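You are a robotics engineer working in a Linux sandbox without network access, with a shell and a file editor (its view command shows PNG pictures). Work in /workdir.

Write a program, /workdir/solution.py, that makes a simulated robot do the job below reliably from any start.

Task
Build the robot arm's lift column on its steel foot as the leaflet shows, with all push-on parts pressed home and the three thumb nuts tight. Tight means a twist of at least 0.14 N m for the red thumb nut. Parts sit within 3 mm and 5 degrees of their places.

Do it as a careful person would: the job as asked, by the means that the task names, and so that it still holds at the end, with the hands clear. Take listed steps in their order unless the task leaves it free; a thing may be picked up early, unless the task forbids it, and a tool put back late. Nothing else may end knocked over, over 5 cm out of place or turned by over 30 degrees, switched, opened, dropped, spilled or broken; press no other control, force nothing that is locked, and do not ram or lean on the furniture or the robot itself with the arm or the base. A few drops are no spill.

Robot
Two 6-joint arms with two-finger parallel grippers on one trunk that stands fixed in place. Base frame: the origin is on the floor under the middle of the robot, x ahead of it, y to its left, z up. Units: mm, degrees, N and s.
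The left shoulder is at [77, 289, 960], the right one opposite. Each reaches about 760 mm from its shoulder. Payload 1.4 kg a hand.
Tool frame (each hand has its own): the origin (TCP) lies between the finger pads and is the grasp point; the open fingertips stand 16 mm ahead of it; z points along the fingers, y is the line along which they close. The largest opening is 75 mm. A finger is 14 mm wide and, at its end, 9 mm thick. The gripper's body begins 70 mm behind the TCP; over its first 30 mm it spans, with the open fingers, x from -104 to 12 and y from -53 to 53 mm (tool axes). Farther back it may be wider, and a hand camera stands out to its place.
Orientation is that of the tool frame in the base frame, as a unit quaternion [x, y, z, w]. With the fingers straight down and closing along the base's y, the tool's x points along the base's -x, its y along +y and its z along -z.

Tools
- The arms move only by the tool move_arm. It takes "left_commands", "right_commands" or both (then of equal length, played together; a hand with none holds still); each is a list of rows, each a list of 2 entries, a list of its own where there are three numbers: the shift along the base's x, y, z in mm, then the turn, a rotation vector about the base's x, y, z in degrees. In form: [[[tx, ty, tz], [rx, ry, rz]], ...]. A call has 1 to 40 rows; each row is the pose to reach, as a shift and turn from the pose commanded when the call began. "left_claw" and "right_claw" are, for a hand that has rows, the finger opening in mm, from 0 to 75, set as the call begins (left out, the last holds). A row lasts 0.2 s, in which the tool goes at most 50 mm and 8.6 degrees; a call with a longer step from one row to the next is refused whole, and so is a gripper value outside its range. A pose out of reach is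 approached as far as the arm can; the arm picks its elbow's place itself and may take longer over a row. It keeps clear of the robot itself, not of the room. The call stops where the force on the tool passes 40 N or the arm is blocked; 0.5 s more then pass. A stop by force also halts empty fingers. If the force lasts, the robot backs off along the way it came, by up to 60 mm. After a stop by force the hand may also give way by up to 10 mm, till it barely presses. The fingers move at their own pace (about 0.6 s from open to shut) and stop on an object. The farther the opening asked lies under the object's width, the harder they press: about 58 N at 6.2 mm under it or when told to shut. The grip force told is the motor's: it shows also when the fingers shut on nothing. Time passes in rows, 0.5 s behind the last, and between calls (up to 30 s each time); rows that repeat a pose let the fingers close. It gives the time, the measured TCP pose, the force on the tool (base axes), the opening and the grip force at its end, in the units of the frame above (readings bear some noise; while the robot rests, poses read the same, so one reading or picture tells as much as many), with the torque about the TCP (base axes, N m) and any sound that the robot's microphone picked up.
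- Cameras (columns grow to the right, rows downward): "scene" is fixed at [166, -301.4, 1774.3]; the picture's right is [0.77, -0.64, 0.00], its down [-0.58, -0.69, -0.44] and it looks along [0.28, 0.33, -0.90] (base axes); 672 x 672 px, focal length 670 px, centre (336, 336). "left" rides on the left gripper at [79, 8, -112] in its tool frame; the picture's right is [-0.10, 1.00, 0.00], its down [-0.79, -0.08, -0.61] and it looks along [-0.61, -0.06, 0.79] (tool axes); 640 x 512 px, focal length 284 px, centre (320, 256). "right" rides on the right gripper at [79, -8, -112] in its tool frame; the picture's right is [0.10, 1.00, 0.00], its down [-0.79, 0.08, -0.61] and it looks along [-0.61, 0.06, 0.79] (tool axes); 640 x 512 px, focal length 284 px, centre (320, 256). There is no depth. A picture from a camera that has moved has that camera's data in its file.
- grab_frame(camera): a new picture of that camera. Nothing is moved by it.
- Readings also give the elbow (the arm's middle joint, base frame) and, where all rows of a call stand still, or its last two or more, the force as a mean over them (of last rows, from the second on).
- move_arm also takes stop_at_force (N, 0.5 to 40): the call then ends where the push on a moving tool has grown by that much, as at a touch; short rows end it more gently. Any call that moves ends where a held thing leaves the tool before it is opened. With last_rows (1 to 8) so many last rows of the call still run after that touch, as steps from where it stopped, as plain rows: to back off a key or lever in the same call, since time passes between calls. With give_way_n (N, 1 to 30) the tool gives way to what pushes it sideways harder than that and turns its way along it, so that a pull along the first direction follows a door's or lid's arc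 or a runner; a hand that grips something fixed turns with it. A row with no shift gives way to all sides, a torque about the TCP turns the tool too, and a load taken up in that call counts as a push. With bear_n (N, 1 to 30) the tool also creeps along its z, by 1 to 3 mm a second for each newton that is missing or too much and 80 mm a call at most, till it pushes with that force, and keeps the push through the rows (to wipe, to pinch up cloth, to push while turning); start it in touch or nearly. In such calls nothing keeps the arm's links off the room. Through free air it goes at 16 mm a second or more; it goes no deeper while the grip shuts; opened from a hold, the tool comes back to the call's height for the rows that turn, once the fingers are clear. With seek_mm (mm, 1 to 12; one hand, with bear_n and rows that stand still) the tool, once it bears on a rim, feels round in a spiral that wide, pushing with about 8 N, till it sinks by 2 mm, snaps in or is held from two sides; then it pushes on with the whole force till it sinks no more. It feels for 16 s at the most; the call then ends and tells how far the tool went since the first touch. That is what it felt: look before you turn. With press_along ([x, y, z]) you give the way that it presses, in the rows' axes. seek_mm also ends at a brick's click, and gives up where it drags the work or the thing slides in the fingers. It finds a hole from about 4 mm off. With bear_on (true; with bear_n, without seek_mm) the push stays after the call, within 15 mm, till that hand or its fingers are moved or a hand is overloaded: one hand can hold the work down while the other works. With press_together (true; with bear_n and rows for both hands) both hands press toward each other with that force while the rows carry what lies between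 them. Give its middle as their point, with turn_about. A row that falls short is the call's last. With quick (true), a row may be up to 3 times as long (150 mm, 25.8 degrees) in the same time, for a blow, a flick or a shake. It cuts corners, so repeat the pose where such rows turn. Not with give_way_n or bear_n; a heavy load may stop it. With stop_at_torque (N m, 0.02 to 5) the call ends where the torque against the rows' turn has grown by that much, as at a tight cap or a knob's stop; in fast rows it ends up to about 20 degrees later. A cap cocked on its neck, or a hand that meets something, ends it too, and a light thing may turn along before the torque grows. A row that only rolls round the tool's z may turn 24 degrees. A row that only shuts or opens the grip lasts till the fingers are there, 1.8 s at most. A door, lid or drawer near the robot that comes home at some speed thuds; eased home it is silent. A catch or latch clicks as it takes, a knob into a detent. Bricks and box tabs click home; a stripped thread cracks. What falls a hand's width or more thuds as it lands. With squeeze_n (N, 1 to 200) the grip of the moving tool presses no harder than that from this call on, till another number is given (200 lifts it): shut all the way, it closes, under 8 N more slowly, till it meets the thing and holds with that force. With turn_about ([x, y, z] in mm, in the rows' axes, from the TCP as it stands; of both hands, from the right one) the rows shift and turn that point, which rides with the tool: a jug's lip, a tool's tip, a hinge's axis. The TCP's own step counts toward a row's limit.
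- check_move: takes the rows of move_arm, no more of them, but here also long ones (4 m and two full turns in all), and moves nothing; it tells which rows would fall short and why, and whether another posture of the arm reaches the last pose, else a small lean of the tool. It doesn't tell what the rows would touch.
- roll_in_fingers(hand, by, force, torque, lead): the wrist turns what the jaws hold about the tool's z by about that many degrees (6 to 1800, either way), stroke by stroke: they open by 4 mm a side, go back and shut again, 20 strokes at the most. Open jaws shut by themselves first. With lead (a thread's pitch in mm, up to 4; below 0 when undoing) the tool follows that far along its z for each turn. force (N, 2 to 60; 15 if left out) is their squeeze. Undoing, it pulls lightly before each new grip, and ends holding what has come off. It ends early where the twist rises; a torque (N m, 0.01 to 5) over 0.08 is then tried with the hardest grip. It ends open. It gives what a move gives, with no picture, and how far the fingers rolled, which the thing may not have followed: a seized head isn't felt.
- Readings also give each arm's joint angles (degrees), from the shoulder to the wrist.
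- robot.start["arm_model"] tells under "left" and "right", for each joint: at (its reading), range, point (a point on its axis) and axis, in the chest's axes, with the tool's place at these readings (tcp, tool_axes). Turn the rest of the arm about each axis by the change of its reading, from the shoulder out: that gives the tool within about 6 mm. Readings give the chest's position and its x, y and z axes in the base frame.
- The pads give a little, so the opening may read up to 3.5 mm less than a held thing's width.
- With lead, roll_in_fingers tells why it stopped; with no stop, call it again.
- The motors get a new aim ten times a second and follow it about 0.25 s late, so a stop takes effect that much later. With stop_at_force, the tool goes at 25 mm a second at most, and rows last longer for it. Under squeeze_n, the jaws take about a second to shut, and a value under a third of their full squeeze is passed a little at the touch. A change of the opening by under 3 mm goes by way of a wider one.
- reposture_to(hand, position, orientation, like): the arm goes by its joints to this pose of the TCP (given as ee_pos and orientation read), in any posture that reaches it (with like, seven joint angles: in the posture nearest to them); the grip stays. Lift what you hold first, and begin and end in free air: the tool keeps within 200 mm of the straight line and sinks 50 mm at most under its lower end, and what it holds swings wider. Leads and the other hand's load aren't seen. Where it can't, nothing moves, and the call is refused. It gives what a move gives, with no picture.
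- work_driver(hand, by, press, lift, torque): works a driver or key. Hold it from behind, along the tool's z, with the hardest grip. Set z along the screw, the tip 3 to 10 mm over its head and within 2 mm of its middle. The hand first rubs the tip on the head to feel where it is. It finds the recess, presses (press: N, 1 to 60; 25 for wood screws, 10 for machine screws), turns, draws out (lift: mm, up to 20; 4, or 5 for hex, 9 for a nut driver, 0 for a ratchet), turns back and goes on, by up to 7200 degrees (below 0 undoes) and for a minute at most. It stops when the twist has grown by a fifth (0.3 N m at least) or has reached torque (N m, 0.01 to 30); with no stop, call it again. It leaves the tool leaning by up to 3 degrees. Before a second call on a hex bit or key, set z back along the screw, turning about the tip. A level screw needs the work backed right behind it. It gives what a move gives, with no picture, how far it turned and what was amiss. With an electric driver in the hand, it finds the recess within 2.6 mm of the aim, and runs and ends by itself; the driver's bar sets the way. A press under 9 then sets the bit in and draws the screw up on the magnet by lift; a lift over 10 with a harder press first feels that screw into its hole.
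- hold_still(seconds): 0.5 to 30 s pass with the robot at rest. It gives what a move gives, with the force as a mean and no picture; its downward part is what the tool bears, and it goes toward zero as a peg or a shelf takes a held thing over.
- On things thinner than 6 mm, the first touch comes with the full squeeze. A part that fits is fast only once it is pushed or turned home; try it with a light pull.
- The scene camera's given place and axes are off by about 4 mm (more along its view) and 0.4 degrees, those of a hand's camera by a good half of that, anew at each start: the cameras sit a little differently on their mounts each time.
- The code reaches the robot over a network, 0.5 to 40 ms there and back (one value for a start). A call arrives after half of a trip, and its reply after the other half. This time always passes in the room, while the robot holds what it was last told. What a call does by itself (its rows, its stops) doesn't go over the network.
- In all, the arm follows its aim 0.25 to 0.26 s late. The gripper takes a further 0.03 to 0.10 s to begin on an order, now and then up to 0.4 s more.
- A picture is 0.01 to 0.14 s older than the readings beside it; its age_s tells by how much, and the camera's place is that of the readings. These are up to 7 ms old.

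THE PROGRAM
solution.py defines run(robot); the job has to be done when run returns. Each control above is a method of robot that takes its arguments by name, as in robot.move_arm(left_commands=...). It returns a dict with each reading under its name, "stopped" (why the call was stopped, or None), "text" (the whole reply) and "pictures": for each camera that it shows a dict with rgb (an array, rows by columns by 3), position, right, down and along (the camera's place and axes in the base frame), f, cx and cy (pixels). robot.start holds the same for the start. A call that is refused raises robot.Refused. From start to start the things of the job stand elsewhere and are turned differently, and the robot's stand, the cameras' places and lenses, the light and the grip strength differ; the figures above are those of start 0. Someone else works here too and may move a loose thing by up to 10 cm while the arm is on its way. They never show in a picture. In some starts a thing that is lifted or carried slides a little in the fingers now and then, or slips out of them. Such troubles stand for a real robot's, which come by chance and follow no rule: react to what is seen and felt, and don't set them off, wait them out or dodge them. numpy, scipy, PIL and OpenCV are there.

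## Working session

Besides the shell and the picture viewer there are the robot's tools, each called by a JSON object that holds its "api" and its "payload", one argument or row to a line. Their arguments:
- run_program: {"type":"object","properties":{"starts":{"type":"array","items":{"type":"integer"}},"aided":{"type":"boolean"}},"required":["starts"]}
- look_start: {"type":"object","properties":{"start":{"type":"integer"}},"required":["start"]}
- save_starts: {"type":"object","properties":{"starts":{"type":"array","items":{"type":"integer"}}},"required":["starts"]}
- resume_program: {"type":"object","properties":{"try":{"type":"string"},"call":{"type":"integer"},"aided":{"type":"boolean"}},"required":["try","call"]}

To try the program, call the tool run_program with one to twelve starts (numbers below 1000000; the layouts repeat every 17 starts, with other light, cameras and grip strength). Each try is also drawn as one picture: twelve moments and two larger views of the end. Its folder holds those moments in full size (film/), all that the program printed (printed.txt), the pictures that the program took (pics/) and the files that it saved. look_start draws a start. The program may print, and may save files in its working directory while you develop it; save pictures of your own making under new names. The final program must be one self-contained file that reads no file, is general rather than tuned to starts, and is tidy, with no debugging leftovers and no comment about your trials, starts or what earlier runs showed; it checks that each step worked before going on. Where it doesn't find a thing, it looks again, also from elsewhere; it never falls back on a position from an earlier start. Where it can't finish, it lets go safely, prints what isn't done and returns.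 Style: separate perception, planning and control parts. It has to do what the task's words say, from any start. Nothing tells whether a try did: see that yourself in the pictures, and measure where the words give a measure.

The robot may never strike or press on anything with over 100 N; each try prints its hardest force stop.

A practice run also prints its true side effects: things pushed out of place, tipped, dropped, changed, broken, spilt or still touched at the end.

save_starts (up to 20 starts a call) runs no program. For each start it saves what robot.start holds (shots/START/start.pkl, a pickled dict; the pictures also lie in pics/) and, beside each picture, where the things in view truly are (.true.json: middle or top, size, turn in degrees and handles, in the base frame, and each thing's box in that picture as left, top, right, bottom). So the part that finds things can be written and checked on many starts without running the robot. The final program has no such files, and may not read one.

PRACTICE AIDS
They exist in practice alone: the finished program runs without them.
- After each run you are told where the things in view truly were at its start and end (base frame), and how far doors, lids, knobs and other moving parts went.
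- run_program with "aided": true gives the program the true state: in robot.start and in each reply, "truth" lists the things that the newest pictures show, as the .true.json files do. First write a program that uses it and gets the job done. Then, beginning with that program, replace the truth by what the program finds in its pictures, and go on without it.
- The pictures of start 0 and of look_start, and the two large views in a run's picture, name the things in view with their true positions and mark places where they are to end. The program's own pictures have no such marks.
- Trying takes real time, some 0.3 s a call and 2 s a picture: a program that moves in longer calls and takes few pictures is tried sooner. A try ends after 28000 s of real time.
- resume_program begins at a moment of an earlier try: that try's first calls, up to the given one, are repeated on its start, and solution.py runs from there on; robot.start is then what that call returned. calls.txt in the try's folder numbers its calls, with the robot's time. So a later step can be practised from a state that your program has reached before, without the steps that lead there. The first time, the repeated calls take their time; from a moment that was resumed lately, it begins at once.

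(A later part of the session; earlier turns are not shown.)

```bash
cd /workdir/src; wc -l *; cat 85_insertion*
```

```text
    17 00_head.py
   224 10_geometry.py
   136 20_robot.py
   192 30_kit.py
   199 40_view.py
   296 43_find.py
    43 48_bench.py
    72 49_sight.py
   148 50_terrain.py
   233 55_grasps.py
    59 58_vantage.py
   214 70_arm.py
    77 75_hands.py
   160 80_survey.py
   331 85_insertion.py
   136 88_fitter.py
    21 90_job.py
  2558 total
# ======================================================================================
# Control: putting a held part on
# ======================================================================================

# Where a part that has met a rim is tried next, in mm from where the pictures put it. It is looked
# at anew, from another side, before each round.
DITHER = [[(0, 0), (0, 0.9), (0.8, -0.5), (-0.8, -0.5)], [(0, 0), (0, -1.3), (1.1, 0.7), (-1.1, 0.7)],
          [(1.9, 0), (0, 1.9), (-1.9, 0), (0, -1.9), (1.4, 1.4), (-1.4, -1.4), (1.4, -1.4), (-1.4, 1.4)]]
SEATED = 2.2


class Insertion:
    """Slides the part that a hand holds on to its seat, while the other hand's camera watches.
    Heights are those of the part above its seat; tool is the tool's pose for the seat itself."""

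    # Forces, each with the heights between which it is used.
    PRESSES = ((10, 0, 6), (18, 0, 3.2))

    def __init__(self, hands, plan):
        self.hands, self.bench, self.plan = hands, hands.bench, plan
        self.arm, self.load, self.goal = plan.arm, plan.arm.load, plan.goal
        self.kind, self.watcher, self.watched_from = self.load.thing.kind, None, []
        self.tool = self.goal @ inv(self.load.place)

    @property
    def height(self):
        return self.arm.pose[2, 3] - self.tool[2, 3]

    def sweep(self):
        """The further poses that the tool will take."""
        return ()

    def run(self):
        arm, kind, level = self.arm, self.kind, self.kind.entry
        self.hands.travel(arm, raised(self.tool, level + HOVER))
        self.watch(level + 4)
        for _ in range(3):
            arm.sounds, slip = "", None
            try:
                self.work_on([gate for gate in kind.gates if self.plan.drop + 4 < gate <= level])
            except Slipped as slipped:
                slip = slipped
            except Trouble:
                if self.withdraw():
                    raise
            felt_home = not slip and self.is_home(self.height)
            self.release()
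            height, sureness = self.inspect()
            if sureness < LIKELY and not felt_home:
                self.hands.observe(self.hands.partner(arm), kind, self.goal)
                height, sureness = self.inspect()
                if sureness < LIKELY:
                    raise slip or Slipped(self.goal[:3, 3])
            log("seen at", height, sureness, arm.sounds, "truth", truth_of(self.bench, arm.robot, kind, self.goal))  #dev
            if sureness < LIKELY or self.is_home(height, sureness):
                return
            if not self.regrip(height):
                if felt_home:
                    return
                raise Failure("it has stuck where the hand can't take it")
            level = height + 3
        raise Failure("it won't go home")

    def watch(self, height):
        """Brings the other hand's camera to a side from which it hasn't yet seen the part, which is about so high."""
        self.watcher = self.hands.observe(self.arm, self.kind, raised(self.goal, height), self.sweep(), self.watched_from)
        if self.watcher:
            self.watched_from.append(self.watcher.eye)

    def views(self, height, hands=None):
        """A view from each hand, placed by the column's own edges."""
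        views, part = [hand.look() for hand in hands or (self.arm, self.watcher) if hand], raised(self.goal, height)
        before, quality = [view.tool for view in views], []  #dev
        for view in views:
            view.blockers += [(hand_shape(views[0].opening, self.arm.side), views[0].tool, 0.6)] * (view.arm is self.watcher)
            held = part if self.arm.load is None else views[0].tool @ self.load.place
            anchor(view, self.bench, part[:3, 3], [(self.kind.shape, held, 1.5)])
            quality.append(anchor.quality)  #dev
        log("anchor", quality, *[(view.tool - T)[:3, 3] for view, T in zip(views, before)], end="")  #dev
        return views

    def sense(self, height):
        """Where the held part is seen, which is about so high."""
        views, load = self.views(height), self.load
        held, slid = fit_held(views, self.bench, self.kind, load.gripped, load.grip.swivel)
        keep("sense", views, [(self.kind.name, held.pose)])  #dev
        if held.quality > 0.25:
            load.place = inv(views[0].tool) @ held.pose
            load.gripped = load.place if slid else load.gripped
        return views[0].tool @ load.place

    def align(self, height):
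        """Brings the part right over its seat, at this height."""
        arm, terrain = self.arm, self.bench.terrain()
        for attempt in range(4):
            seen = self.sense(height)
            goal = self.goal if self.kind.symmetry else self.goal @ hinge(2, yaw_of(inv(self.goal) @ seen))
            off, self.tool = gap(raised(goal, height), seen), goal @ inv(seen) @ arm.pose
            log("off", off, "truth", truth_of(self.bench, arm.robot, self.kind, self.goal))  #dev
            q, slack = arm.solve(raised(goal @ inv(self.load.place), np.linspace(self.plan.drop + 2, height, 4)))
            if slack.min() < -1 or arm_room(terrain, arm.side, q, arm.opening, at_work=True).min() < 0:
                raise Trouble("it lies badly in the hand")
            if np.linalg.norm(off[:2]) < 1.5 and abs(off[2]) < 3 and np.linalg.norm(off[3:]) < 1.2:
                break
            arm.settle(raised(self.tool, height))

    def shift(self, *heights, limit=14):
        """Goes straight up or down through these heights, till it meets something."""
        heights = [self.height, *heights]
        way = np.concatenate([np.linspace(a, b, int(abs(a - b) / 8) + 2)[1:] for a, b in zip(heights, heights[1:])])
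        self.arm.run(raised(self.tool, way), 4.5, stop_at_force=limit)
        log(f"{heights[-1]:.0f}:{self.height:.1f}", (self.arm.pose - self.tool)[:2, 3], self.arm.reading("contact_force")[2], self.arm.sounds, end=";")  #dev

    def work_on(self, gates):
        for gate in gates:
            if gate != gates[0]:
                self.shift(gate + 5)
                if self.height > gate + 10:
                    return
            self.pass_gate(gate, look=gate == gates[0] or bool(self.kind.symmetry))
        self.finish()

    def pass_gate(self, gate, look):
        """Works the part past a rim: where it meets that, it is lifted and tried beside."""
        for offsets in DITHER:
            if offsets is not DITHER[0]:
                self.watch(gate + 4)
            if look:
                self.align(gate + 4)
            centre, look = self.tool, True
            for offset in offsets:
                self.tool = pose((*offset, 0)) @ centre
                if self.passes(gate):
                    return
                self.arm.run(raised(self.tool, np.array([self.height + 4, gate + 8])), 6, stop_at_force=14)
        raise Trouble("it doesn't find its way in")

    def passes(self, gate):
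        self.shift(gate + 3, max(gate - 6, self.plan.drop))
        return self.height < gate - 3

    def finish(self):
        self.shift(self.plan.drop or -1.5)
        if not self.plan.drop and self.height < 6:
            self.press()

    def press(self):
        """Presses harder and harder, till the part is home or is found to rest on a rim."""
        for force, lowest, highest in self.PRESSES:
            if self.arm.clicked or not lowest < self.height < highest:
                break
            self.arm.bear(self.tool, force)
            tell(self.arm, f"bear {force} at {self.height:.1f}", self.tool)  #dev
        self.arm.bear(raised(self.tool, max(self.height, 0)), 0)

    def is_home(self, height, sureness=LIKELY):
        return height < SEATED

    def withdraw(self):
        """Lifts the part clear of the column; tells whether it came."""
        self.shift(self.kind.entry + HOVER)
        self.arm.trim()
        return self.height > self.kind.entry + 3

    def release(self):
        above = min(self.height + 25, self.kind.entry + HOVER)
        self.arm.let_go(self.load.grip.width + RELEASE_SPARE)
        self.arm.slide(raised(self.tool, above))

    def inspect(self):
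        views = self.views(0)
        keep("done", views, [(self.kind.name, self.goal)])  #dev
        self.off, sureness = find_on_column(views, self.bench, self.kind, self.goal)
        return self.off[2], sureness

    def regrip(self, height):
        """Takes hold again of a part that is seen to have stuck on its way down; tells whether it has it."""
        if np.linalg.norm(gap(self.arm.pose, raised(self.tool, self.height))) > 10:
            self.hands.travel(self.arm, raised(self.tool, self.kind.entry + HOVER), self.load.grip.width + RELEASE_SPARE)
        self.shift(max(height, self.plan.drop), limit=10)
        if abs(self.height - height) < 6 and self.arm.take_hold(self.load):
            return True
        Insertion.release(self)
        return False


class HangOn(Insertion):
    """The carriage, which has play on its rods. It has to lie straight for the rod bearings to go in."""

    ASKEW = 1.3

    def run(self):
        super().run()
        plan = abs(self.off[5]) > self.ASKEW and plan_touch(self.bench, self.hands.arms, self.kind, self.goal)
        for attempt in range(3):
            if plan and abs(self.off[5]) > self.ASKEW:
                with suppress(Trouble):
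                    self.straighten(plan, -0.7 * self.off[5] * bool(attempt))

    def straighten(self, plan, beyond):
        """Shuts the jaws lightly on the carriage where it ought to lie, or so many degrees beyond."""
        arm, opening = plan.arm, pick_opening(plan.grip)
        self.arm, self.watcher, self.tool = arm, None, self.goal @ hinge(2, beyond) @ plan.hold
        self.bench.unseen.append((self.kind.shape, self.goal))
        try:
            self.hands.park(self.hands.partner(arm))
            self.hands.travel(arm, raised(self.tool, 20), opening)
        finally:
            self.bench.unseen.pop()
        self.tool = arm.pose @ inv(self.views(0)[0].tool) @ self.tool
        arm.settle(raised(self.tool, 20))
        self.shift(0, limit=10)
        arm.send(arm.aim[None], 0, squeeze_n=12)
        tell(arm, "straighten", self.tool)  #dev
        arm.let_go(opening)
        arm.slide(raised(self.tool, 20))
        self.inspect()
        log("askew", self.off, "truth", truth_of(self.bench, arm.robot, self.kind, self.goal))  #dev


class PushOn(Insertion):
    """A part that has to be pressed till it clicks."""

    PRESSES = ((6, -20, 20), (11, -20, 2.6), (17, -20, -0.5))

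    def passes(self, gate):
        if super().passes(gate) or gate < 8:
            self.press()
        return self.arm.clicked

    def finish(self):
        if not self.arm.clicked:
            self.press()

    def is_home(self, height, sureness=LIKELY):
        return height < SEATED + 2 if self.arm.clicked else height < 1 and sureness > 0.68


class LayIn(Insertion):
    """A ring on the spindle, which the fingers can't follow into its pocket. It is let go just above
    that, and pressed flat with their tips."""

    def release(self):
        arm, top = self.arm, self.kind.height - self.load.grip.point[2]
        arm.let_go(self.load.grip.width + RELEASE_SPARE)
        if self.height < top + 4:
            arm.slide(raised(self.tool, top + 7))
            arm.let_go(13)
            arm.slide(raised(self.tool, top + 2), 4)
            arm.bear(raised(self.tool, top), 10)
            tell(arm, f"tap at {self.height - top:.1f}", self.tool)  #dev
            arm.bear(raised(self.tool, top + 3), 0)
        super().release()


class ScrewOn(Insertion):
    """A nut, which the hand turns down stroke by stroke."""

    TWIST, SPARE = 0.17, 15
    angle = strokes = misses = 0

    def turned(self, angles):
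        """The tool's poses once it has gone round the nut by these angles."""
        axis = pose((self.tool @ self.load.place)[:3, 3])
        return axis @ hinge(2, angles) @ inv(axis) @ self.tool

    def sweep(self):
        return self.turned(-np.arange(0, self.plan.stroke + 1, 12))

    def swing(self, angle, height, wait=0, step=14, **options):
        """Takes the hand round the nut to an angle, after waiting for so many rows. Tells why it stopped short."""
        n = int(abs(angle - self.angle) / step) + 1
        poses = raised(self.turned(np.r_[np.full(wait + 1, self.angle), np.linspace(self.angle, angle, n + 1)[1:]]), height)
        cut = self.arm.send(forward(self.arm.side, self.arm.motors_for(poses)[0]), quick=step > 8, **options)
        self.angle = angle + wrap(yaw_of(self.arm.pose @ inv(poses[-1]))) * bool(cut)
        log(f"swing {self.angle:.0f} z {height:.1f}", (self.arm.pose - raised(self.turned(self.angle), height))[:3, 3], self.arm.reading("contact_force"), str(self.arm.reading("wrist_torque")[2]), self.arm.opening, str(cut or "")[30:50], self.arm.sounds)  #dev
        return cut

    def passes(self, gate):
        """Turns the nut on the stud's end, and tries by a light pull whether the thread has taken."""
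        self.shift(gate + 3, THREAD_LENGTH - 2.5)
        self.swing(-self.plan.stroke, THREAD_LENGTH - 2.5, step=8)
        self.swing(self.angle, THREAD_LENGTH + 4.5, 1, 8)
        seen, sureness = self.inspect()
        log("pull", self.height, seen, sureness, truth_foot(self.arm.robot))  #dev
        if (seen if sureness > LIKELY else self.height - 0.8) < THREAD_LENGTH + 2.3:
            return True
        self.swing(0, THREAD_LENGTH + 6)
        return False

    def centre(self, height):
        """With the jaws open round the nut, sees how far the hand is off and makes up for that."""
        should = raised(self.goal @ self.plan.hold, height)
        off = (self.views(height - 2, [self.arm])[0].tool - should)[:3, 3]
        log("centre", off, truth_foot(self.arm.robot))  #dev
        self.tool = pose(-off.clip(-6, 6)) @ self.tool

    def stroke(self, height, **options):
        """Goes back with open jaws and turns the nut on. Tells whether its twist has stopped the hand."""
        self.swing(0, height + 2, 1, claw=self.load.grip.width + self.SPARE)
        if self.strokes % 9 == 0 or self.misses:
            self.centre(height + 2)
        cut = self.swing(-self.plan.stroke, height, claw=0, **options)
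        self.strokes += 1
        self.misses = 0 if self.arm.grips(self.load.grip.width) else self.misses + 1
        if self.misses > 2:
            raise Slipped(self.goal[:3, 3])
        return "torque" in str(cut) and not self.misses

    def finish(self):
        """Runs the nut down with a light grip, then turns it till the twist stops the hand at once."""
        lead, stops = self.plan.stroke / 360 * THREAD_PITCH, 0
        self.swing(self.angle, THREAD_LENGTH - 1, step=8)
        self.tool = pose((self.tool @ self.load.place - self.goal)[:3, 3]) @ self.goal @ self.plan.hold
        self.arm.load, self.load.place = None, inv(self.plan.hold)
        try:
            for height in np.arange(THREAD_LENGTH - 2 * lead, 0, -lead):
                self.stroke(height, wait=3, squeeze_n=18)
            for _ in range(int(4 / lead)):
                stopped = self.stroke(0, wait=5, step=6, squeeze_n=34, stop_at_torque=self.TWIST)
                if stopped and stops and self.angle > -45:
                    return
                stops += stopped
        finally:
            self.tool, self.angle = self.turned(self.angle), 0
        if not stops:
            self.release()
            raise Failure("it doesn't get tight")


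JOINTS = {"slides": Insertion, "hangs": HangOn, "clicks": PushOn, "lies": LayIn, "screws": ScrewOn}
```

```bash
cd /workdir/src; cat 50_terrain* 75_hands*
```

```text
# ======================================================================================
# Planning: free space and paths
# ======================================================================================

CELL = 2.0
MAP_CORNER, MAP_SIZE = np.array([-100, -800]), (520, 800)
MARGINS = np.array([0, 2, 4, 6, 9, 13, 18, 24])
ROOMY = 18


def cell_of(points):
    x, y = (((points[..., k] - MAP_CORNER[k]) / CELL + 0.5).astype(np.int32).clip(0, MAP_SIZE[k] - 1) for k in (0, 1))
    return x * MAP_SIZE[1] + y


class Terrain:
    """Height maps of bodies, given as (shape, pose), and of further points, grown by each of the margins."""

    def __init__(self, bodies, points=np.zeros((0, 3)), platform=PLATFORM_ZONE):
        height = np.full(MAP_SIZE, TABLE, np.float32)
        solids = [apply(T, solid) for shape, T in [(platform, np.eye(4)), *bodies] for solid in shape.pieces]
        for corners in sorted(solids, key=lambda corners: corners[:, 2].max()):
            outline = np.round((corners[:, :2] - MAP_CORNER) / CELL * 8).astype(np.int32)[:, ::-1].copy()
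            cv2.fillConvexPoly(height, cv2.convexHull(outline), max(corners[:, 2].max(), TABLE), shift=3)
        if len(points):
            tops = np.zeros(MAP_SIZE, np.float32)
            np.maximum.at(tops.ravel(), cell_of(points), points[:, 2].astype(np.float32))
            height = np.maximum(height, cv2.dilate(tops, np.ones((15, 15), np.uint8)))
        self.levels = []
        for margin in MARGINS:
            r = int(np.ceil(margin / CELL))
            near = np.hypot(*np.mgrid[-r:r + 1, -r:r + 1]) <= margin / CELL + 0.3
            self.levels.append(cv2.dilate(height, near.astype(np.uint8)).ravel())

    def room(self, points, overhead):
        """For each set of points (n, p, 3), the greatest margin that they keep (-1: they collide).
        overhead is the share of the margin that each point must also keep upward."""
        cells, z = cell_of(points), points[..., 2]
        overhead = np.broadcast_to(overhead, z.shape)
        room = np.full(len(points), MARGINS[-1])
        owner = np.broadcast_to(np.arange(len(points))[:, None], z.shape)
        for level, margin, less in zip(self.levels[::-1], MARGINS[::-1], [*MARGINS[-2::-1], -1]):
            hit = z - overhead * margin < level[cells]
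            cells, z, overhead, owner = cells[hit], z[hit], overhead[hit], owner[hit]
            room[owner] = less
        return room


def arm_room(terrain, side, q, opening, load=None, at_work=False):
    """The margin that an arm keeps at each of the postures q, with load (points, tool frame) in
    its hand. At work, the finger tips may come right down to what lies under them."""
    q = np.reshape(q, (-1, 6))
    hand = hand_points(side, round(opening))[::1 if at_work else 3]
    load = np.zeros((0, 3)) if load is None else load
    overhead = np.ones(len(hand) + len(load) + len(WRIST_POINTS) + len(FOREARM_POINTS))
    if at_work:
        overhead[:len(hand) + len(load)] = np.r_[np.clip(-hand[:, 2] / 60, 0, 0.7), np.zeros(len(load))]
    return np.concatenate([terrain.room(arm_points(side, batch, np.vstack([hand, load])), overhead)
                           for batch in np.array_split(q, len(q) // 40 + 1)])


JOINT_TRAVEL = np.array([9.0, 9, 7, 4.5, 3.5, 2.5])


def distance_between(a, b):
    return np.linalg.norm((a - b) * JOINT_TRAVEL, axis=-1)


def joint_line(a, b, step=14.0):
    n = int(distance_between(a, b) / step) + 1
    return a + np.arange(1, n + 1)[:, None] / n * (b - a)


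def find_path(terrain, arm, start, goal, opening, load=None):
    """Postures that lead from start to goal through free air, or None. Two trees of routes grow
    from the ends till they meet; the longer that takes, the less room they need."""
    side, ends, wanted = arm.side, np.array([start, goal]), ROOMY
    end_room = arm_room(terrain, side, ends, opening, load)

    def free_way(a, b):
        """The postures on the line from a to b, as far as it is free."""
        way = joint_line(a, b)
        needed = (end_room * 0.6 + 0.12 * (distance_between(way[:, None], ends) - 30).clip(0)).min(1).clip(None, wanted)
        for first in range(0, len(way), 10):
            tight = arm_room(terrain, side, way[first:first + 10], opening, load) < needed[first:first + 10].round()
            if tight.any():
                return way[:first + tight.argmax()], False
        return way, True

    def grow(tree, target):
        route = min(tree, key=lambda route: distance_between(route[-1], target))
        way, arrived = free_way(route[-1], target)
        if arrived or len(way) > 2:
            tree.append(route + [target if arrived else way[-2]])
        return arrived, len(way) > 2

    def shortened(route):
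        for k in range(len(route) - 1, 0, -1):
            if k == 1 or free_way(route[0], route[k])[1]:
                return [joint_line(route[0], route[k])] + (shortened(route[k:]) if k + 1 < len(route) else [])

    chance, trees = np.random.default_rng(0), [[[start]], [[goal]]]
    met = grow(trees[0], goal)[0] and grow(trees[1], goal)[0]
    for attempt in range(480):
        if met:
            return np.vstack(shortened(trees[0][-1] + trees[1][-1][-2::-1]))
        (near, far), wanted = trees[::(-1) ** attempt], (ROOMY, 13, 13, 9)[attempt // 120]
        around = near[0][0] + chance.uniform(size=(12, 1)) ** 2 * (far[0][0] - near[0][0])
        places = forward(side, around + chance.normal(0, 4 + attempt % 120 / 5, (12, 6)))
        vias, slack = arm.solve(raised(places, chance.uniform(0, 200, 12)))
        if (slack > 2).any() and any(grow(near, vias[np.argmax(slack > 2)])):
            met = grow(far, near[-1][-1])[0]
    return None


# Directions (back, across, up), and the degrees by which the tool tilts for each mm.
WAYS_OUT = [(0, 0, 1, 0), (0, 0, 1, 0.12), (0, 0, 1, 0.25), (0.2, 0, 1, 0.18), (0.4, 0, 1, 0), (1, 0, 1, 0), (1, 0, 0.3, 0),
            (-0.5, 0, 1, 0), (-1, 0, 0.4, 0), (0.4, 0.5, 1, 0), (0.4, -0.5, 1, 0), (1, 0.5, 0.5, 0), (1, -0.5, 0.5, 0)]
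# The degrees by which the joints turn for each mm, as the arm rises about its shoulder.
LIFTS = [(0, -0.13, 0, 0.13, 0, 0), (0, -0.13, 0, 0, 0, 0)]


def way_out(terrain, arm, T, opening, widest, load=None):
    """Postures on a line from the tool pose T out to where there is room to travel with the
    widest opening. Where the wrist needs it, the tool tilts on the way."""
    start, lengths = arm.solve(T[None])[0], np.arange(0, 200, 7.0)
    if arm_room(terrain, arm.side, start, widest, load)[0] >= ROOMY:
        return start
    axes, ways = np.array([np.cross([0, 0, 1], T[:3, 1]), T[:3, 1], [0, 0, 1]]), []
    for *direction, tilting in WAYS_OUT:
        shifts = np.outer(lengths, unit(direction @ axes))
        ways.append((pose(shifts) @ T @ hinge(1, -tilting * lengths), 4 * tilting))
    ways += [(forward(arm.side, start + np.outer(lengths, rates)), 2) for rates in LIFTS]
    best = (-np.inf, start)
    for poses, drawback in ways:
        q, slack = arm.solve(poses)
        q = q[:np.argmax(np.r_[slack, -np.inf] < min(0.5, slack[0] - 0.3))]
        open_air = arm_room(terrain, arm.side, q, widest, load)
        q = q[:np.argmax(open_air.clip(None, ROOMY)) + 1]
        room = arm_room(terrain, arm.side, q, opening, load, at_work=True)
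        squeezed = (np.maximum.accumulate(room) - room)[room < 9].sum() + 6 * (room[1:] < 0).sum()
        merit = min(open_air.max(), ROOMY) - 1.5 * squeezed - 0.15 * len(q) - 0.5 * (room < 6).sum()
        merit -= 500 * (open_air.max() < 0) + drawback
        if merit > best[0]:
            best = (merit, q)
        if merit > ROOMY - 2.5:
            break
    return best[1]
class Hands:
    """Both arms at the bench: moves that keep clear of what is on it, and of each other."""

    def __init__(self, arms, bench):
        self.arms, self.bench, self.ways_in = arms, bench, {}

    def partner(self, arm):
        return self.arms[arm is self.arms[0]]

    def terrain(self, arm, sweep=()):
        """What an arm has to keep clear of, with its partner as it stands and at the tool poses of sweep."""
        other = self.partner(arm)
        hand = hand_points(other.side, round(other.opening))[::3]
        hand = hand if other.load is None else np.vstack([hand, other.cargo])
        postures = inverse(other.side, np.array([other.pose, *sweep]))[0]
        return self.bench.terrain(points=arm_points(other.side, postures, hand).reshape(-1, 3))

    def route(self, arm, T, opening):
        """The postures out of where the hand is, through free air, and in to T, each with a pace; or None."""
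        terrain, widest = self.terrain(arm), max(arm.opening, opening)
        if arm_room(terrain, arm.side, arm.solve(T)[0], opening, at_work=True)[0] < 0:
            return None
        out = way_out(terrain, arm, arm.pose, arm.opening, widest, arm.cargo)
        if arm in self.ways_in and arm_room(terrain, arm.side, out[-1], widest, arm.cargo)[0] < 0:
            out = np.vstack([joint_line(arm.posture, self.ways_in[arm][-1]), self.ways_in[arm][::-1]])
        back = way_out(terrain, arm, T, opening, widest, arm.cargo)[::-1]
        between = find_path(terrain, arm, out[-1], back[0], widest, arm.cargo)
        if between is None:
            return None
        pace = np.interp(arm_room(terrain, arm.side, between, widest, arm.cargo), (9, ROOMY), (16, 30 if arm.load else 38))
        return [(out, 18), (between, pace), (back, 16)]

    def travel(self, arm, T, opening=None, first=True):
        """Takes the tool to T, and sets the opening of an empty hand on the way. If need be, the partner makes way."""
        for _ in range(2):
            claw = None if opening is None or arm.load or abs(opening - arm.opening) < 1 else opening
            legs = self.route(arm, T, claw or arm.opening)
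            if legs is None and first:
                self.park(self.partner(arm), first=False)
                legs = self.route(arm, T, claw or arm.opening)
            if legs is None:
                raise Trouble("there is no free way")
            self.ways_in[arm] = legs[2][0]
            cut = self.follow(arm, legs) if claw is None else \
                self.follow(arm, legs[:1]) or self.follow(arm, legs[1:2], claw) or self.follow(arm, legs[2:])
            if not cut:
                return
            if "force" in cut or "blocked" in cut:
                break
        raise Trouble(f"the {arm.name} arm was stopped: {cut}")

    def follow(self, arm, legs, claw=None):
        """Runs through legs of a route. Tells why the arm has stopped well short of their end, if it has."""
        poses = forward(arm.side, np.vstack([postures for postures, _ in legs]))
        if len(poses) == 1 and claw is None:
            return None
        cut = arm.run(poses, np.concatenate([np.full(len(postures), pace) for postures, pace in legs]), claw=claw)
        arm.trim()
        if cut: log("CUT", cut)  #dev
        return cut if np.linalg.norm(gap(arm.pose, poses[-1])[:3]) > 15 else None

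    def park(self, arm, first=True):
        T = tool_at((265, 470 * arm.side, 1050), 39 * arm.side, 16)
        if np.linalg.norm(arm.pose[:3, 3] - T[:3, 3]) > 30:
            self.travel(arm, T, OPEN, first)

    def observe(self, arm, kind, part, sweep=(), shunned=()):
        """Brings the other arm to where it best sees a part, clear of the sweep; returns that arm, or None."""
        other = self.partner(arm)
        blockers = self.bench.blockers() + [(hand_shape(round(arm.opening), arm.side), arm.pose, 1.0)]
        T = vantage(self.terrain(other, sweep), other, kind, part, blockers, arm.eye, shunned)
        with suppress(Trouble):
            if T is not None:
                self.travel(other, T, OPEN, first=False)
                return other
        self.park(other, first=False)
        return None
```

```bash
cd /workdir/src; cat 55_grasps* 88_fitter* 90_job*
```

```text
# ======================================================================================
# Planning: grasps
# ======================================================================================

TILTS = (-30, -26, -21, -18, -15, -10, -5, 0, 8, 16, 24, 32, 39, 45, 48, 51, 56, 60)
LIFT = 32.0
HOVER = 12.0
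PICK_SPARE, RELEASE_SPARE = 18.0, 9.0
BEST_MERIT, RELAY_COST = 17.0, 5.0
# Ways to come at a part: how far the hand leans sideways, and by how much the jaws are wider than the part.
Approach = namedtuple("Approach", "slant spare")
PLAIN, NARROW = Approach(0, PICK_SPARE), Approach(0, 10.0)
SLANTED = [Approach(slant, PICK_SPARE) for slant in (10, -10, 16, -16)]
LOW_TILTS = (-28, 50)


# hold: the tool's pose in the part's frame; pick_turn: the turn of that frame that makes it so on
# the table; goal: the part's pose at its seat; drop: how far above that it is let go; stroke: how
# far the hand can turn it there.
Plan = namedtuple("Plan", "merit arm grip tilt hold pick_turn goal drop stroke approach", defaults=[None] * 6 + [0, 0, PLAIN])


def hold_pose(grip, heading, tilt):
    """The tool's pose in a part's frame, for a grip."""
    T = tool_at((0, 0, 0), heading, tilt)
    pad, *tips = apply(T, [(0, 0, 10), (-6.4, 0, 16), (5.6, 0, 16)])
    return pose(np.subtract(grip.point, [*pad[:2], min(tip[2] for tip in tips)])) @ T


def slanted(hold, slant):
    """A hold that leans sideways about the middle of the pads. The jaws set the part square to it as they shut."""
    pads = hinge(2, yaw_of(hold), apply(hold, [(0, 0, 10)])[0])
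    return raised(pads @ hinge(0, slant) @ inv(pads) @ hold, abs(slant) / 8)


def tilt_of(hold):
    """The tilt that a hold has, in the frame of its part."""
    return np.degrees(np.arctan2(-hold[2, 0], -hold[2, 2]))


def leaning(kind, hold, tilt):
    """The pose in which a part touches the ground under its frame when the hand that holds it has this tilt."""
    T = pose(R=turn(unit(hold[:3, 1] * [1, 1, 0]) * wrap(tilt_of(hold) - tilt)))
    tips = apply(T @ hold, [(-6.4, 0, 16), (5.6, 0, 16)])
    return raised(T, max(-apply(T, np.vstack(kind.shape.pieces))[:, 2].min(), 1 - tips[:, 2].min()))


def reach_for(part, hold):
    """The tool's pose for a hold on a part. Where that leans, it tilts with it but keeps its jaws level."""
    if lean_of(part) < LEANING:
        return upright(part) @ hold
    jaws = (part @ hold)[:3, 1]
    return pose(part[:3, 3], turn(np.degrees(np.cross(jaws, jaws * [1, 1, 0]))) @ part[:3, :3]) @ hold


def pick_opening(grip, approach=PLAIN):
    return min(grip.width + approach.spare, OPEN)


def awkwardness(arm, grip, tilt, failed):
    """What speaks against a hold, given the plans that have failed."""
    alike = sum(plan.arm is arm and plan.grip is grip and abs(plan.tilt - tilt) < 12 for plan in failed)
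    return grip.drawback + 0.06 * abs(tilt) + 3 * alike


def turns_of(kind):
    """The turns about its axis that leave a part looking the same."""
    return np.arange(0, 360, 360 / (kind.symmetry or 30))


def rate(terrain, arm, tools, rises, opening):
    """How good each tool pose is for working there and at these heights above it (below 0: not at all)."""
    q, slack = arm.solve(raised(tools[:, None], np.asarray(rises, float)))
    slack, merit = slack.min(1), np.full(len(tools), -99.0)
    for k in np.flatnonzero(slack > 2):
        room = arm_room(terrain, arm.side, q[k, 0], opening, at_work=True)[0]
        if room >= 2:
            room = min(room, arm_room(terrain, arm.side, q[k, 1:], opening, at_work=True).min())
        if room >= 2:
            merit[k] = 20 - 30 / min(room, 13) - 16 / min(slack[k], 16) - 0.012 * np.abs(q[k, 0, 4:]).sum()
    return merit


def holds_of(kind):
    for grip in kind.grips:
        for heading, tilt in product(grip.headings or (0,), TILTS):
            yield grip, tilt, hold_pose(grip, heading, tilt)


def best_pick(terrain, arm, thing, grip, hold, approach):
    """The best way to take a thing with a given hold: its merit and the turn of the thing's frame."""
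    turns = turns_of(thing.kind)
    tools = thing.pose @ hinge(2, turns) @ slanted(hold, approach.slant)
    hidden = shadow_edge((raised(tools, LIFT) @ arm.mount())[:, :3, 3]) > thing.pose[0, 3]
    merit = rate(terrain, arm, tools, (0, 15, LIFT + 8), pick_opening(grip, approach)) * (1 - 0.3 * hidden)
    return merit.max(), turns[merit.argmax()]


def best_place(terrain, arm, kind, seat, grip, hold):
    """The best way to bring a part to its seat with a given hold: its merit, the part's pose
    there, how far above that it has to be let go, and how far it can be turned. A fallen part
    that can stand is to be stood on the table first; its merit tells how nearly the hold allows that."""
    fallen, kind, hold = kind is not kind.part, kind.part, inv(kind.attitude) @ hold
    if fallen and not kind.rest:
        return 90 - 0.6 * max(abs(wrap(tilt_of(hold) - np.mean(LOW_TILTS))) - np.ptp(LOW_TILTS) / 2 - 6, 0), None, 0, 0
    seats = seat @ hinge(2, turns_of(kind))
    top = kind.entry + HOVER + 3
    if kind.joint == "screws":
        merit = rate(terrain, arm, seats @ hold, (0, top), grip.width + RELEASE_SPARE)
        strokes = turns_of(kind)[3:14]
        merit = np.minimum.accumulate([np.roll(merit, k) for k in range(14)])[3:] - 500 / strokes[:, None]
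        length, first = np.unravel_index(merit.argmax(), merit.shape)
        return merit.max(), seats[first], 0, strokes[length]
    best = (-99, seat, 0, 0)
    for drop in kind.drops:
        rises = np.linspace(drop, top, int((top - drop) / 25) + 2)
        merit = rate(terrain, arm, seats @ hold, rises, grip.width + RELEASE_SPARE) - 0.06 * drop
        if merit.max() > best[0]:
            best = (merit.max(), seats[merit.argmax()], drop, 0)
        if merit.max() > 12:
            break
    return best


def plan_transfer(bench, arms, things, seat, failed, relays):
    """The best plan that brings one of these like things to the seat, or to a place on the table
    from where a second plan can. Returns the plan, the thing and whether it leads to the seat.
    The hand comes narrow or aslant only where it can't come plainly, and makes a second relay
    only where that gains much."""
    kind, terrain = things[0].kind, bench.terrain()
    places = []
    for arm, (grip, tilt, hold) in product(arms, holds_of(kind)):
        merit, *place = best_place(terrain, arm, kind, seat, grip, hold)
        if merit > 0:
            places.append(Plan(merit - awkwardness(arm, grip, tilt, failed), arm, grip, tilt, hold, 0, *place))
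    places.sort(key=lambda plan: -plan.merit)
    best = (Plan(-50), None, True)
    for approach in (PLAIN, NARROW, *SLANTED):
        for thing in things:
            terrain = bench.terrain(without=thing)
            for plan in places:
                if plan.merit + BEST_MERIT <= best[0].merit:
                    break
                merit, pick_turn = best_pick(terrain, plan.arm, thing, plan.grip, plan.hold, approach)
                if merit > 0 and plan.merit + merit > best[0].merit:
                    best = (plan._replace(merit=plan.merit + merit, pick_turn=pick_turn, approach=approach), thing, True)
        for thing in things:
            if places and not kind.rest and best[0].merit < places[0].merit + BEST_MERIT - RELAY_COST * (1 + 3 * relays):
                relay = plan_relay(bench, arms, thing, places, failed, approach)
                if relay and relay.merit > best[0].merit:
                    best = (relay, thing, False)
        if best[1] and not approach.slant:
            break
    return best


def plan_touch(bench, arms, kind, goal):
    """The best plan for shutting the jaws on a part that lies at its goal, or None."""
    terrain, plans = bench.terrain(), []
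    for arm, (grip, tilt, hold) in product(arms, holds_of(kind)):
        merit = rate(terrain, arm, (goal @ raised(hold, 6))[None], (0, 15, LIFT), pick_opening(grip))[0]
        if merit > 0:
            plans.append(Plan(merit - awkwardness(arm, grip, tilt, ()), arm, grip, tilt, raised(hold, 6), 0, goal))
    return max(plans, key=lambda plan: plan.merit, default=None)


def landings(terrain, arm, spots, thing, grip, hold):
    """The best poses at these spots for a thing to be set down or taken with a hold, each with its merit."""
    lying = (pose(spots)[:, None] @ hinge(2, np.arange(0, 360, 20))).reshape(-1, 4, 4)
    way = np.linalg.norm(lying[:, :2, 3] - thing.pose[:2, 3], axis=1)
    slack = arm.solve(raised((lying @ hold)[:, None], np.array([0, LIFT + 8])))[1].min(1)
    near = [k for k in np.argsort(way - 25 * slack.clip(None, 14))[:150] if slack[k] > 6]
    merits = rate(terrain, arm, lying[near] @ hold, (0, 15, LIFT + 8), pick_opening(grip))
    return [(lying[near[k]], merits[k]) for k in np.argsort(-merits.round(), kind="stable")[:10] if merits[k] > 8]


def plan_return(bench, arm):
    """Where an arm is to put down what it holds: where that came from, or else at a free place
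    near by, as nearly upright as the hand can."""
    thing, grip, terrain = arm.load.thing, arm.load.grip, bench.terrain()
    kind, hold, home = thing.kind, inv(arm.load.place @ thing.kind.attitude), upright(thing.pose, TABLE + thing.kind.rest)
    if kind.rest or (kind is kind.part and lean_of(thing.pose) < LEANING
                     and rate(terrain, arm, home[None] @ hold, (0, 15, LIFT), pick_opening(grip))[0] > 0):
        return home
    spots = bench.free_spots(thing)
    for tilt in sorted([np.clip(tilt_of(hold), -32, 60), *range(-32, 60, 3)], key=lambda tilt: abs(wrap(tilt - tilt_of(hold)))):
        T = leaning(kind.part, hold, tilt)
        for spot, _ in landings(terrain, arm, spots, thing, grip, T @ hold):
            return spot @ T @ inv(kind.attitude)
    return None


def plan_picks(terrain, arms, thing, failed, approach=PLAIN):
    """The plans for taking a thing, the best first."""
    picks = []
    for arm, (grip, tilt, hold) in product(arms, holds_of(thing.kind)):
        merit, pick_turn = best_pick(terrain, arm, thing, grip, hold, approach)
        if merit > 0:
            picks.append(Plan(merit - awkwardness(arm, grip, tilt, failed), arm, grip, tilt, hold, pick_turn, approach=approach))
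    return sorted(picks, key=lambda plan: -plan.merit)


def plan_clearing(bench, arms, wanted, failed):
    """A plan that moves a loose part from beside a wanted thing to a free place, and that part; or two times None."""
    def distance(places):
        return np.linalg.norm(places - wanted.pose[:3, 3], axis=-1)

    for thing in sorted(bench.loose, key=lambda thing: distance(thing.pose[:3, 3]) - thing.kind.radius):
        if thing is not wanted and not thing.kind.rest and distance(thing.pose[:3, 3]) < thing.kind.radius + 50:
            terrain, spots = bench.terrain(without=thing), bench.free_spots(thing)
            spots = spots[distance(spots) > thing.kind.radius + 80]
            for plan in plan_picks(terrain, arms, thing, failed)[:10]:
                for spot, _ in landings(terrain, plan.arm, spots, thing, plan.grip, plan.hold):
                    return plan._replace(goal=spot), thing
    return None, None


def plan_relay(bench, arms, thing, places, failed, approach):
    """A plan that sets a thing down where one of the plans in places can take it, or None."""
    terrain, spots = bench.terrain(without=thing), bench.free_spots(thing)
    picks, turns, best = plan_picks(terrain, arms, thing, failed, approach), hinge(2, turns_of(thing.kind)), None
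    for second in places[:8 * bool(picks)]:
        for spot, rating in landings(terrain, second.arm, spots, thing, second.grip, second.hold):
            for first in picks[:25]:
                bound = second.merit + min(rating, first.merit) - RELAY_COST
                if best and bound <= best.merit + 0.5:
                    break
                goals = spot @ turns
                merit = rate(terrain, first.arm, goals @ first.hold, (0, 15, LIFT + 8), pick_opening(first.grip))
                total = min(bound, second.merit + merit.max() - RELAY_COST)
                if merit.max() > 0 and (not best or total > best.merit):
                    best = first._replace(merit=total, goal=goals[merit.argmax()])
    return best
# ======================================================================================
# Control: fetching parts
# ======================================================================================

class Fitter:
    """Takes parts from the table and brings them to the column."""

    def __init__(self, hands, scout):
        self.hands, self.scout, self.bench = hands, scout, hands.bench
        self.last_seen, self.dropped = [], False

    def lose(self, thing, reason):
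        self.bench.loose.remove(thing)
        self.last_seen.append(thing.pose)
        self.dropped |= thing.kind is not thing.kind.part
        raise Trouble(reason)

    def note_drop(self, place):
        self.last_seen.append(pose((*place[:2], TABLE)))
        self.dropped = True

    def look_closely(self, arm, thing, part, reach):
        """The fit of a thing that is expected at the pose part. What the platform hides is taken on trust."""
        view = arm.look()
        if PLATFORM.hides(view.camera[:3, 3], apply(part, thing.kind.shape.points)).mean() > 0.6:
            return Fit(part, LIKELY, 0, None)
        found = relocate(view, thing.kind, part, reach, self.bench.blockers(thing))
        log("pick fit", found.quality, gap(part, found.pose)); keep("pick", [view], [(thing.kind.name, found.pose)])  #dev
        return found

    def pick(self, plan, thing):
        arm, bench = plan.arm, self.bench
        self.hands.park(self.hands.partner(arm))
        expected, hold = thing.pose @ hinge(2, plan.pick_turn), slanted(plan.hold, plan.approach.slant)
        planned = reach_for(expected, hold)
        self.hands.travel(arm, raised(planned, LIFT), pick_opening(plan.grip, plan.approach))
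        found = self.look_closely(arm, thing, expected, 7.5)
        if found.quality < 0.4:
            self.lose(thing, "it isn't where it was")
        lying = Thing(thing.kind, raised(found.pose, expected[2, 3] - found.pose[2, 3]))
        T = reach_for(found.pose, hold)
        if np.linalg.norm(gap(planned, T)) > 6:
            q, slack = arm.solve(raised(T, np.array([0, 15, LIFT])))
            if slack.min() < 0 or arm_room(bench.terrain(thing), arm.side, q, arm.opening, at_work=True).min() < 0:
                bench.loose[bench.loose.index(thing)] = lying
                raise Trouble("it has been moved")
        if arm.run(raised(T, np.array([LIFT * 0.7, 4])), 10, stop_at_force=12) and arm.pose[2, 3] > T[2, 3] + 7:
            tell(arm, "TOUCH", T)  #dev
            arm.slide(raised(T, LIFT))
            self.lose(thing, "something is in the way")
        arm.trim()
        closer = self.look_closely(arm, thing, found.pose, 3)
        part = closer.pose if closer.quality > max(0.5, found.quality - 0.15) else found.pose
        T = reach_for(part, hold)
        arm.slide(T, 4)
        place = squared_up(inv(arm.pose) @ part, inv(plan.hold), plan.grip.point)
        log("hold", gap(inv(plan.hold), place))  #dev
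        if not arm.take_hold(Load(lying, plan.grip, place, place)):
            arm.let_go(pick_opening(plan.grip, plan.approach))
            arm.slide(raised(T, LIFT))
            self.lose(thing, "the fingers have missed it")
        bench.loose.remove(thing)
        arm.slide(raised(T, LIFT))

    def set_down(self, arm, spot):
        """Puts the held part on the table. What isn't set down flat has to be looked for anew."""
        load, T = arm.load, spot @ inv(arm.load.place)
        kind = load.thing.kind
        self.hands.travel(arm, raised(T, LIFT))
        arm.slide(raised(T, 6))
        arm.run(line(arm.pose, raised(T, -3)), 2.5, stop_at_force=8)
        tell(arm, "set down", T)  #dev
        part = arm.pose @ load.place
        if kind is kind.part and lean_of(spot) < 5:
            self.bench.loose.append(Thing(kind, upright(part, TABLE + kind.rest)))
        else:
            self.note_drop(part[:3, 3])
        arm.let_go(pick_opening(load.grip))
        arm.slide(raised(T, LIFT))

    def put_back(self):
        for arm in self.hands.arms:
            if arm.load:
                self.hands.park(self.hands.partner(arm))
                spot = plan_return(self.bench, arm)
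                if spot is None:
                    raise Trouble("there is no place to put it down")
                self.set_down(arm, spot)

    def stock(self, kind, count):
        """The loose parts of a kind, or a fallen one if none stands. If fewer than count are known, the others are looked for."""
        self.scout.gather({kind: count}, [], hints=self.last_seen, dropped=self.dropped)
        if not self.scout.missing({kind: count}):
            self.last_seen, self.dropped = [], False
        things = [thing for thing in self.bench.loose if thing.kind.part is kind]
        if not things:
            raise Failure("it can't be found")
        return [thing for thing in things if thing.kind is kind] or things[:1]

    def put_on(self, plan, kind):
        load = plan.arm.load
        attitude = load.thing.kind.attitude
        load.thing.kind, load.gripped, load.place = kind, load.gripped @ attitude, load.place @ attitude
        try:
            JOINTS[kind.joint](self.hands, plan).run()
            self.bench.built.append((kind.shape, inv(self.bench.foot) @ plan.goal))
        finally:
            self.scout.follow_foot()

    def fit_part(self, kind, seat):
        bench, arms, failed, relays, reason = self.bench, self.hands.arms, [], 0, None
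        for _ in range(14):
            plan = None
            try:
                self.put_back()
                things = self.stock(kind, len(kind.seats) - kind.seats.index(seat))
                plan, thing, direct = plan_transfer(bench, arms, things, bench.foot @ pose(seat), failed, relays)
                relays += not direct
                if not thing:
                    (plan, thing), direct = plan_clearing(bench, arms, things[0], failed), False
                if not thing:
                    raise Failure("it is out of reach")
                log("plan", direct, plan.arm.name, "merit", plan.merit, "tilt", plan.tilt, "grip", plan.grip.point, plan.grip.width, "drop", plan.drop, "stroke", plan.stroke, "slant", (plan.approach != PLAIN) * tuple(plan.approach), "t", plan.arm.robot.clock, thing.kind.name)  #dev
                self.pick(plan, thing)
                if not direct:
                    self.set_down(plan.arm, plan.goal)
                elif plan.goal is not None:
                    return self.put_on(plan, kind)
            except Trouble as trouble:
                log("TROUBLE", repr(trouble), where(trouble))  #dev
                reason = trouble
                if isinstance(trouble, Slipped):
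                    self.note_drop(trouble.place)
                elif plan:
                    failed.append(plan)
        raise Failure(f"it failed time and again: {reason}")
# ======================================================================================
# The job
# ======================================================================================

def run(robot):
    hands = Hands([Arm(robot, name) for name in SIDES], Bench())
    scout = Scout(hands)
    fitter, steps = Fitter(hands, scout), [(kind, seat) for kind in ORDER for seat in kind.seats]
    try:
        scout.survey()
        while steps:
            fitter.fit_part(*steps[0])
            steps.pop(0)
    except (Trouble, Failure) as reason:
        print(f"Stopped at the {steps[0][0].name}: {reason}.")
    with suppress(Trouble):
        fitter.put_back()
    for arm in hands.arms:
        with suppress(Trouble):
            hands.park(arm)
    print("Not fitted: " + ", ".join(kind.name for kind, _ in steps) + "." if steps else "The lift column is built.")
```

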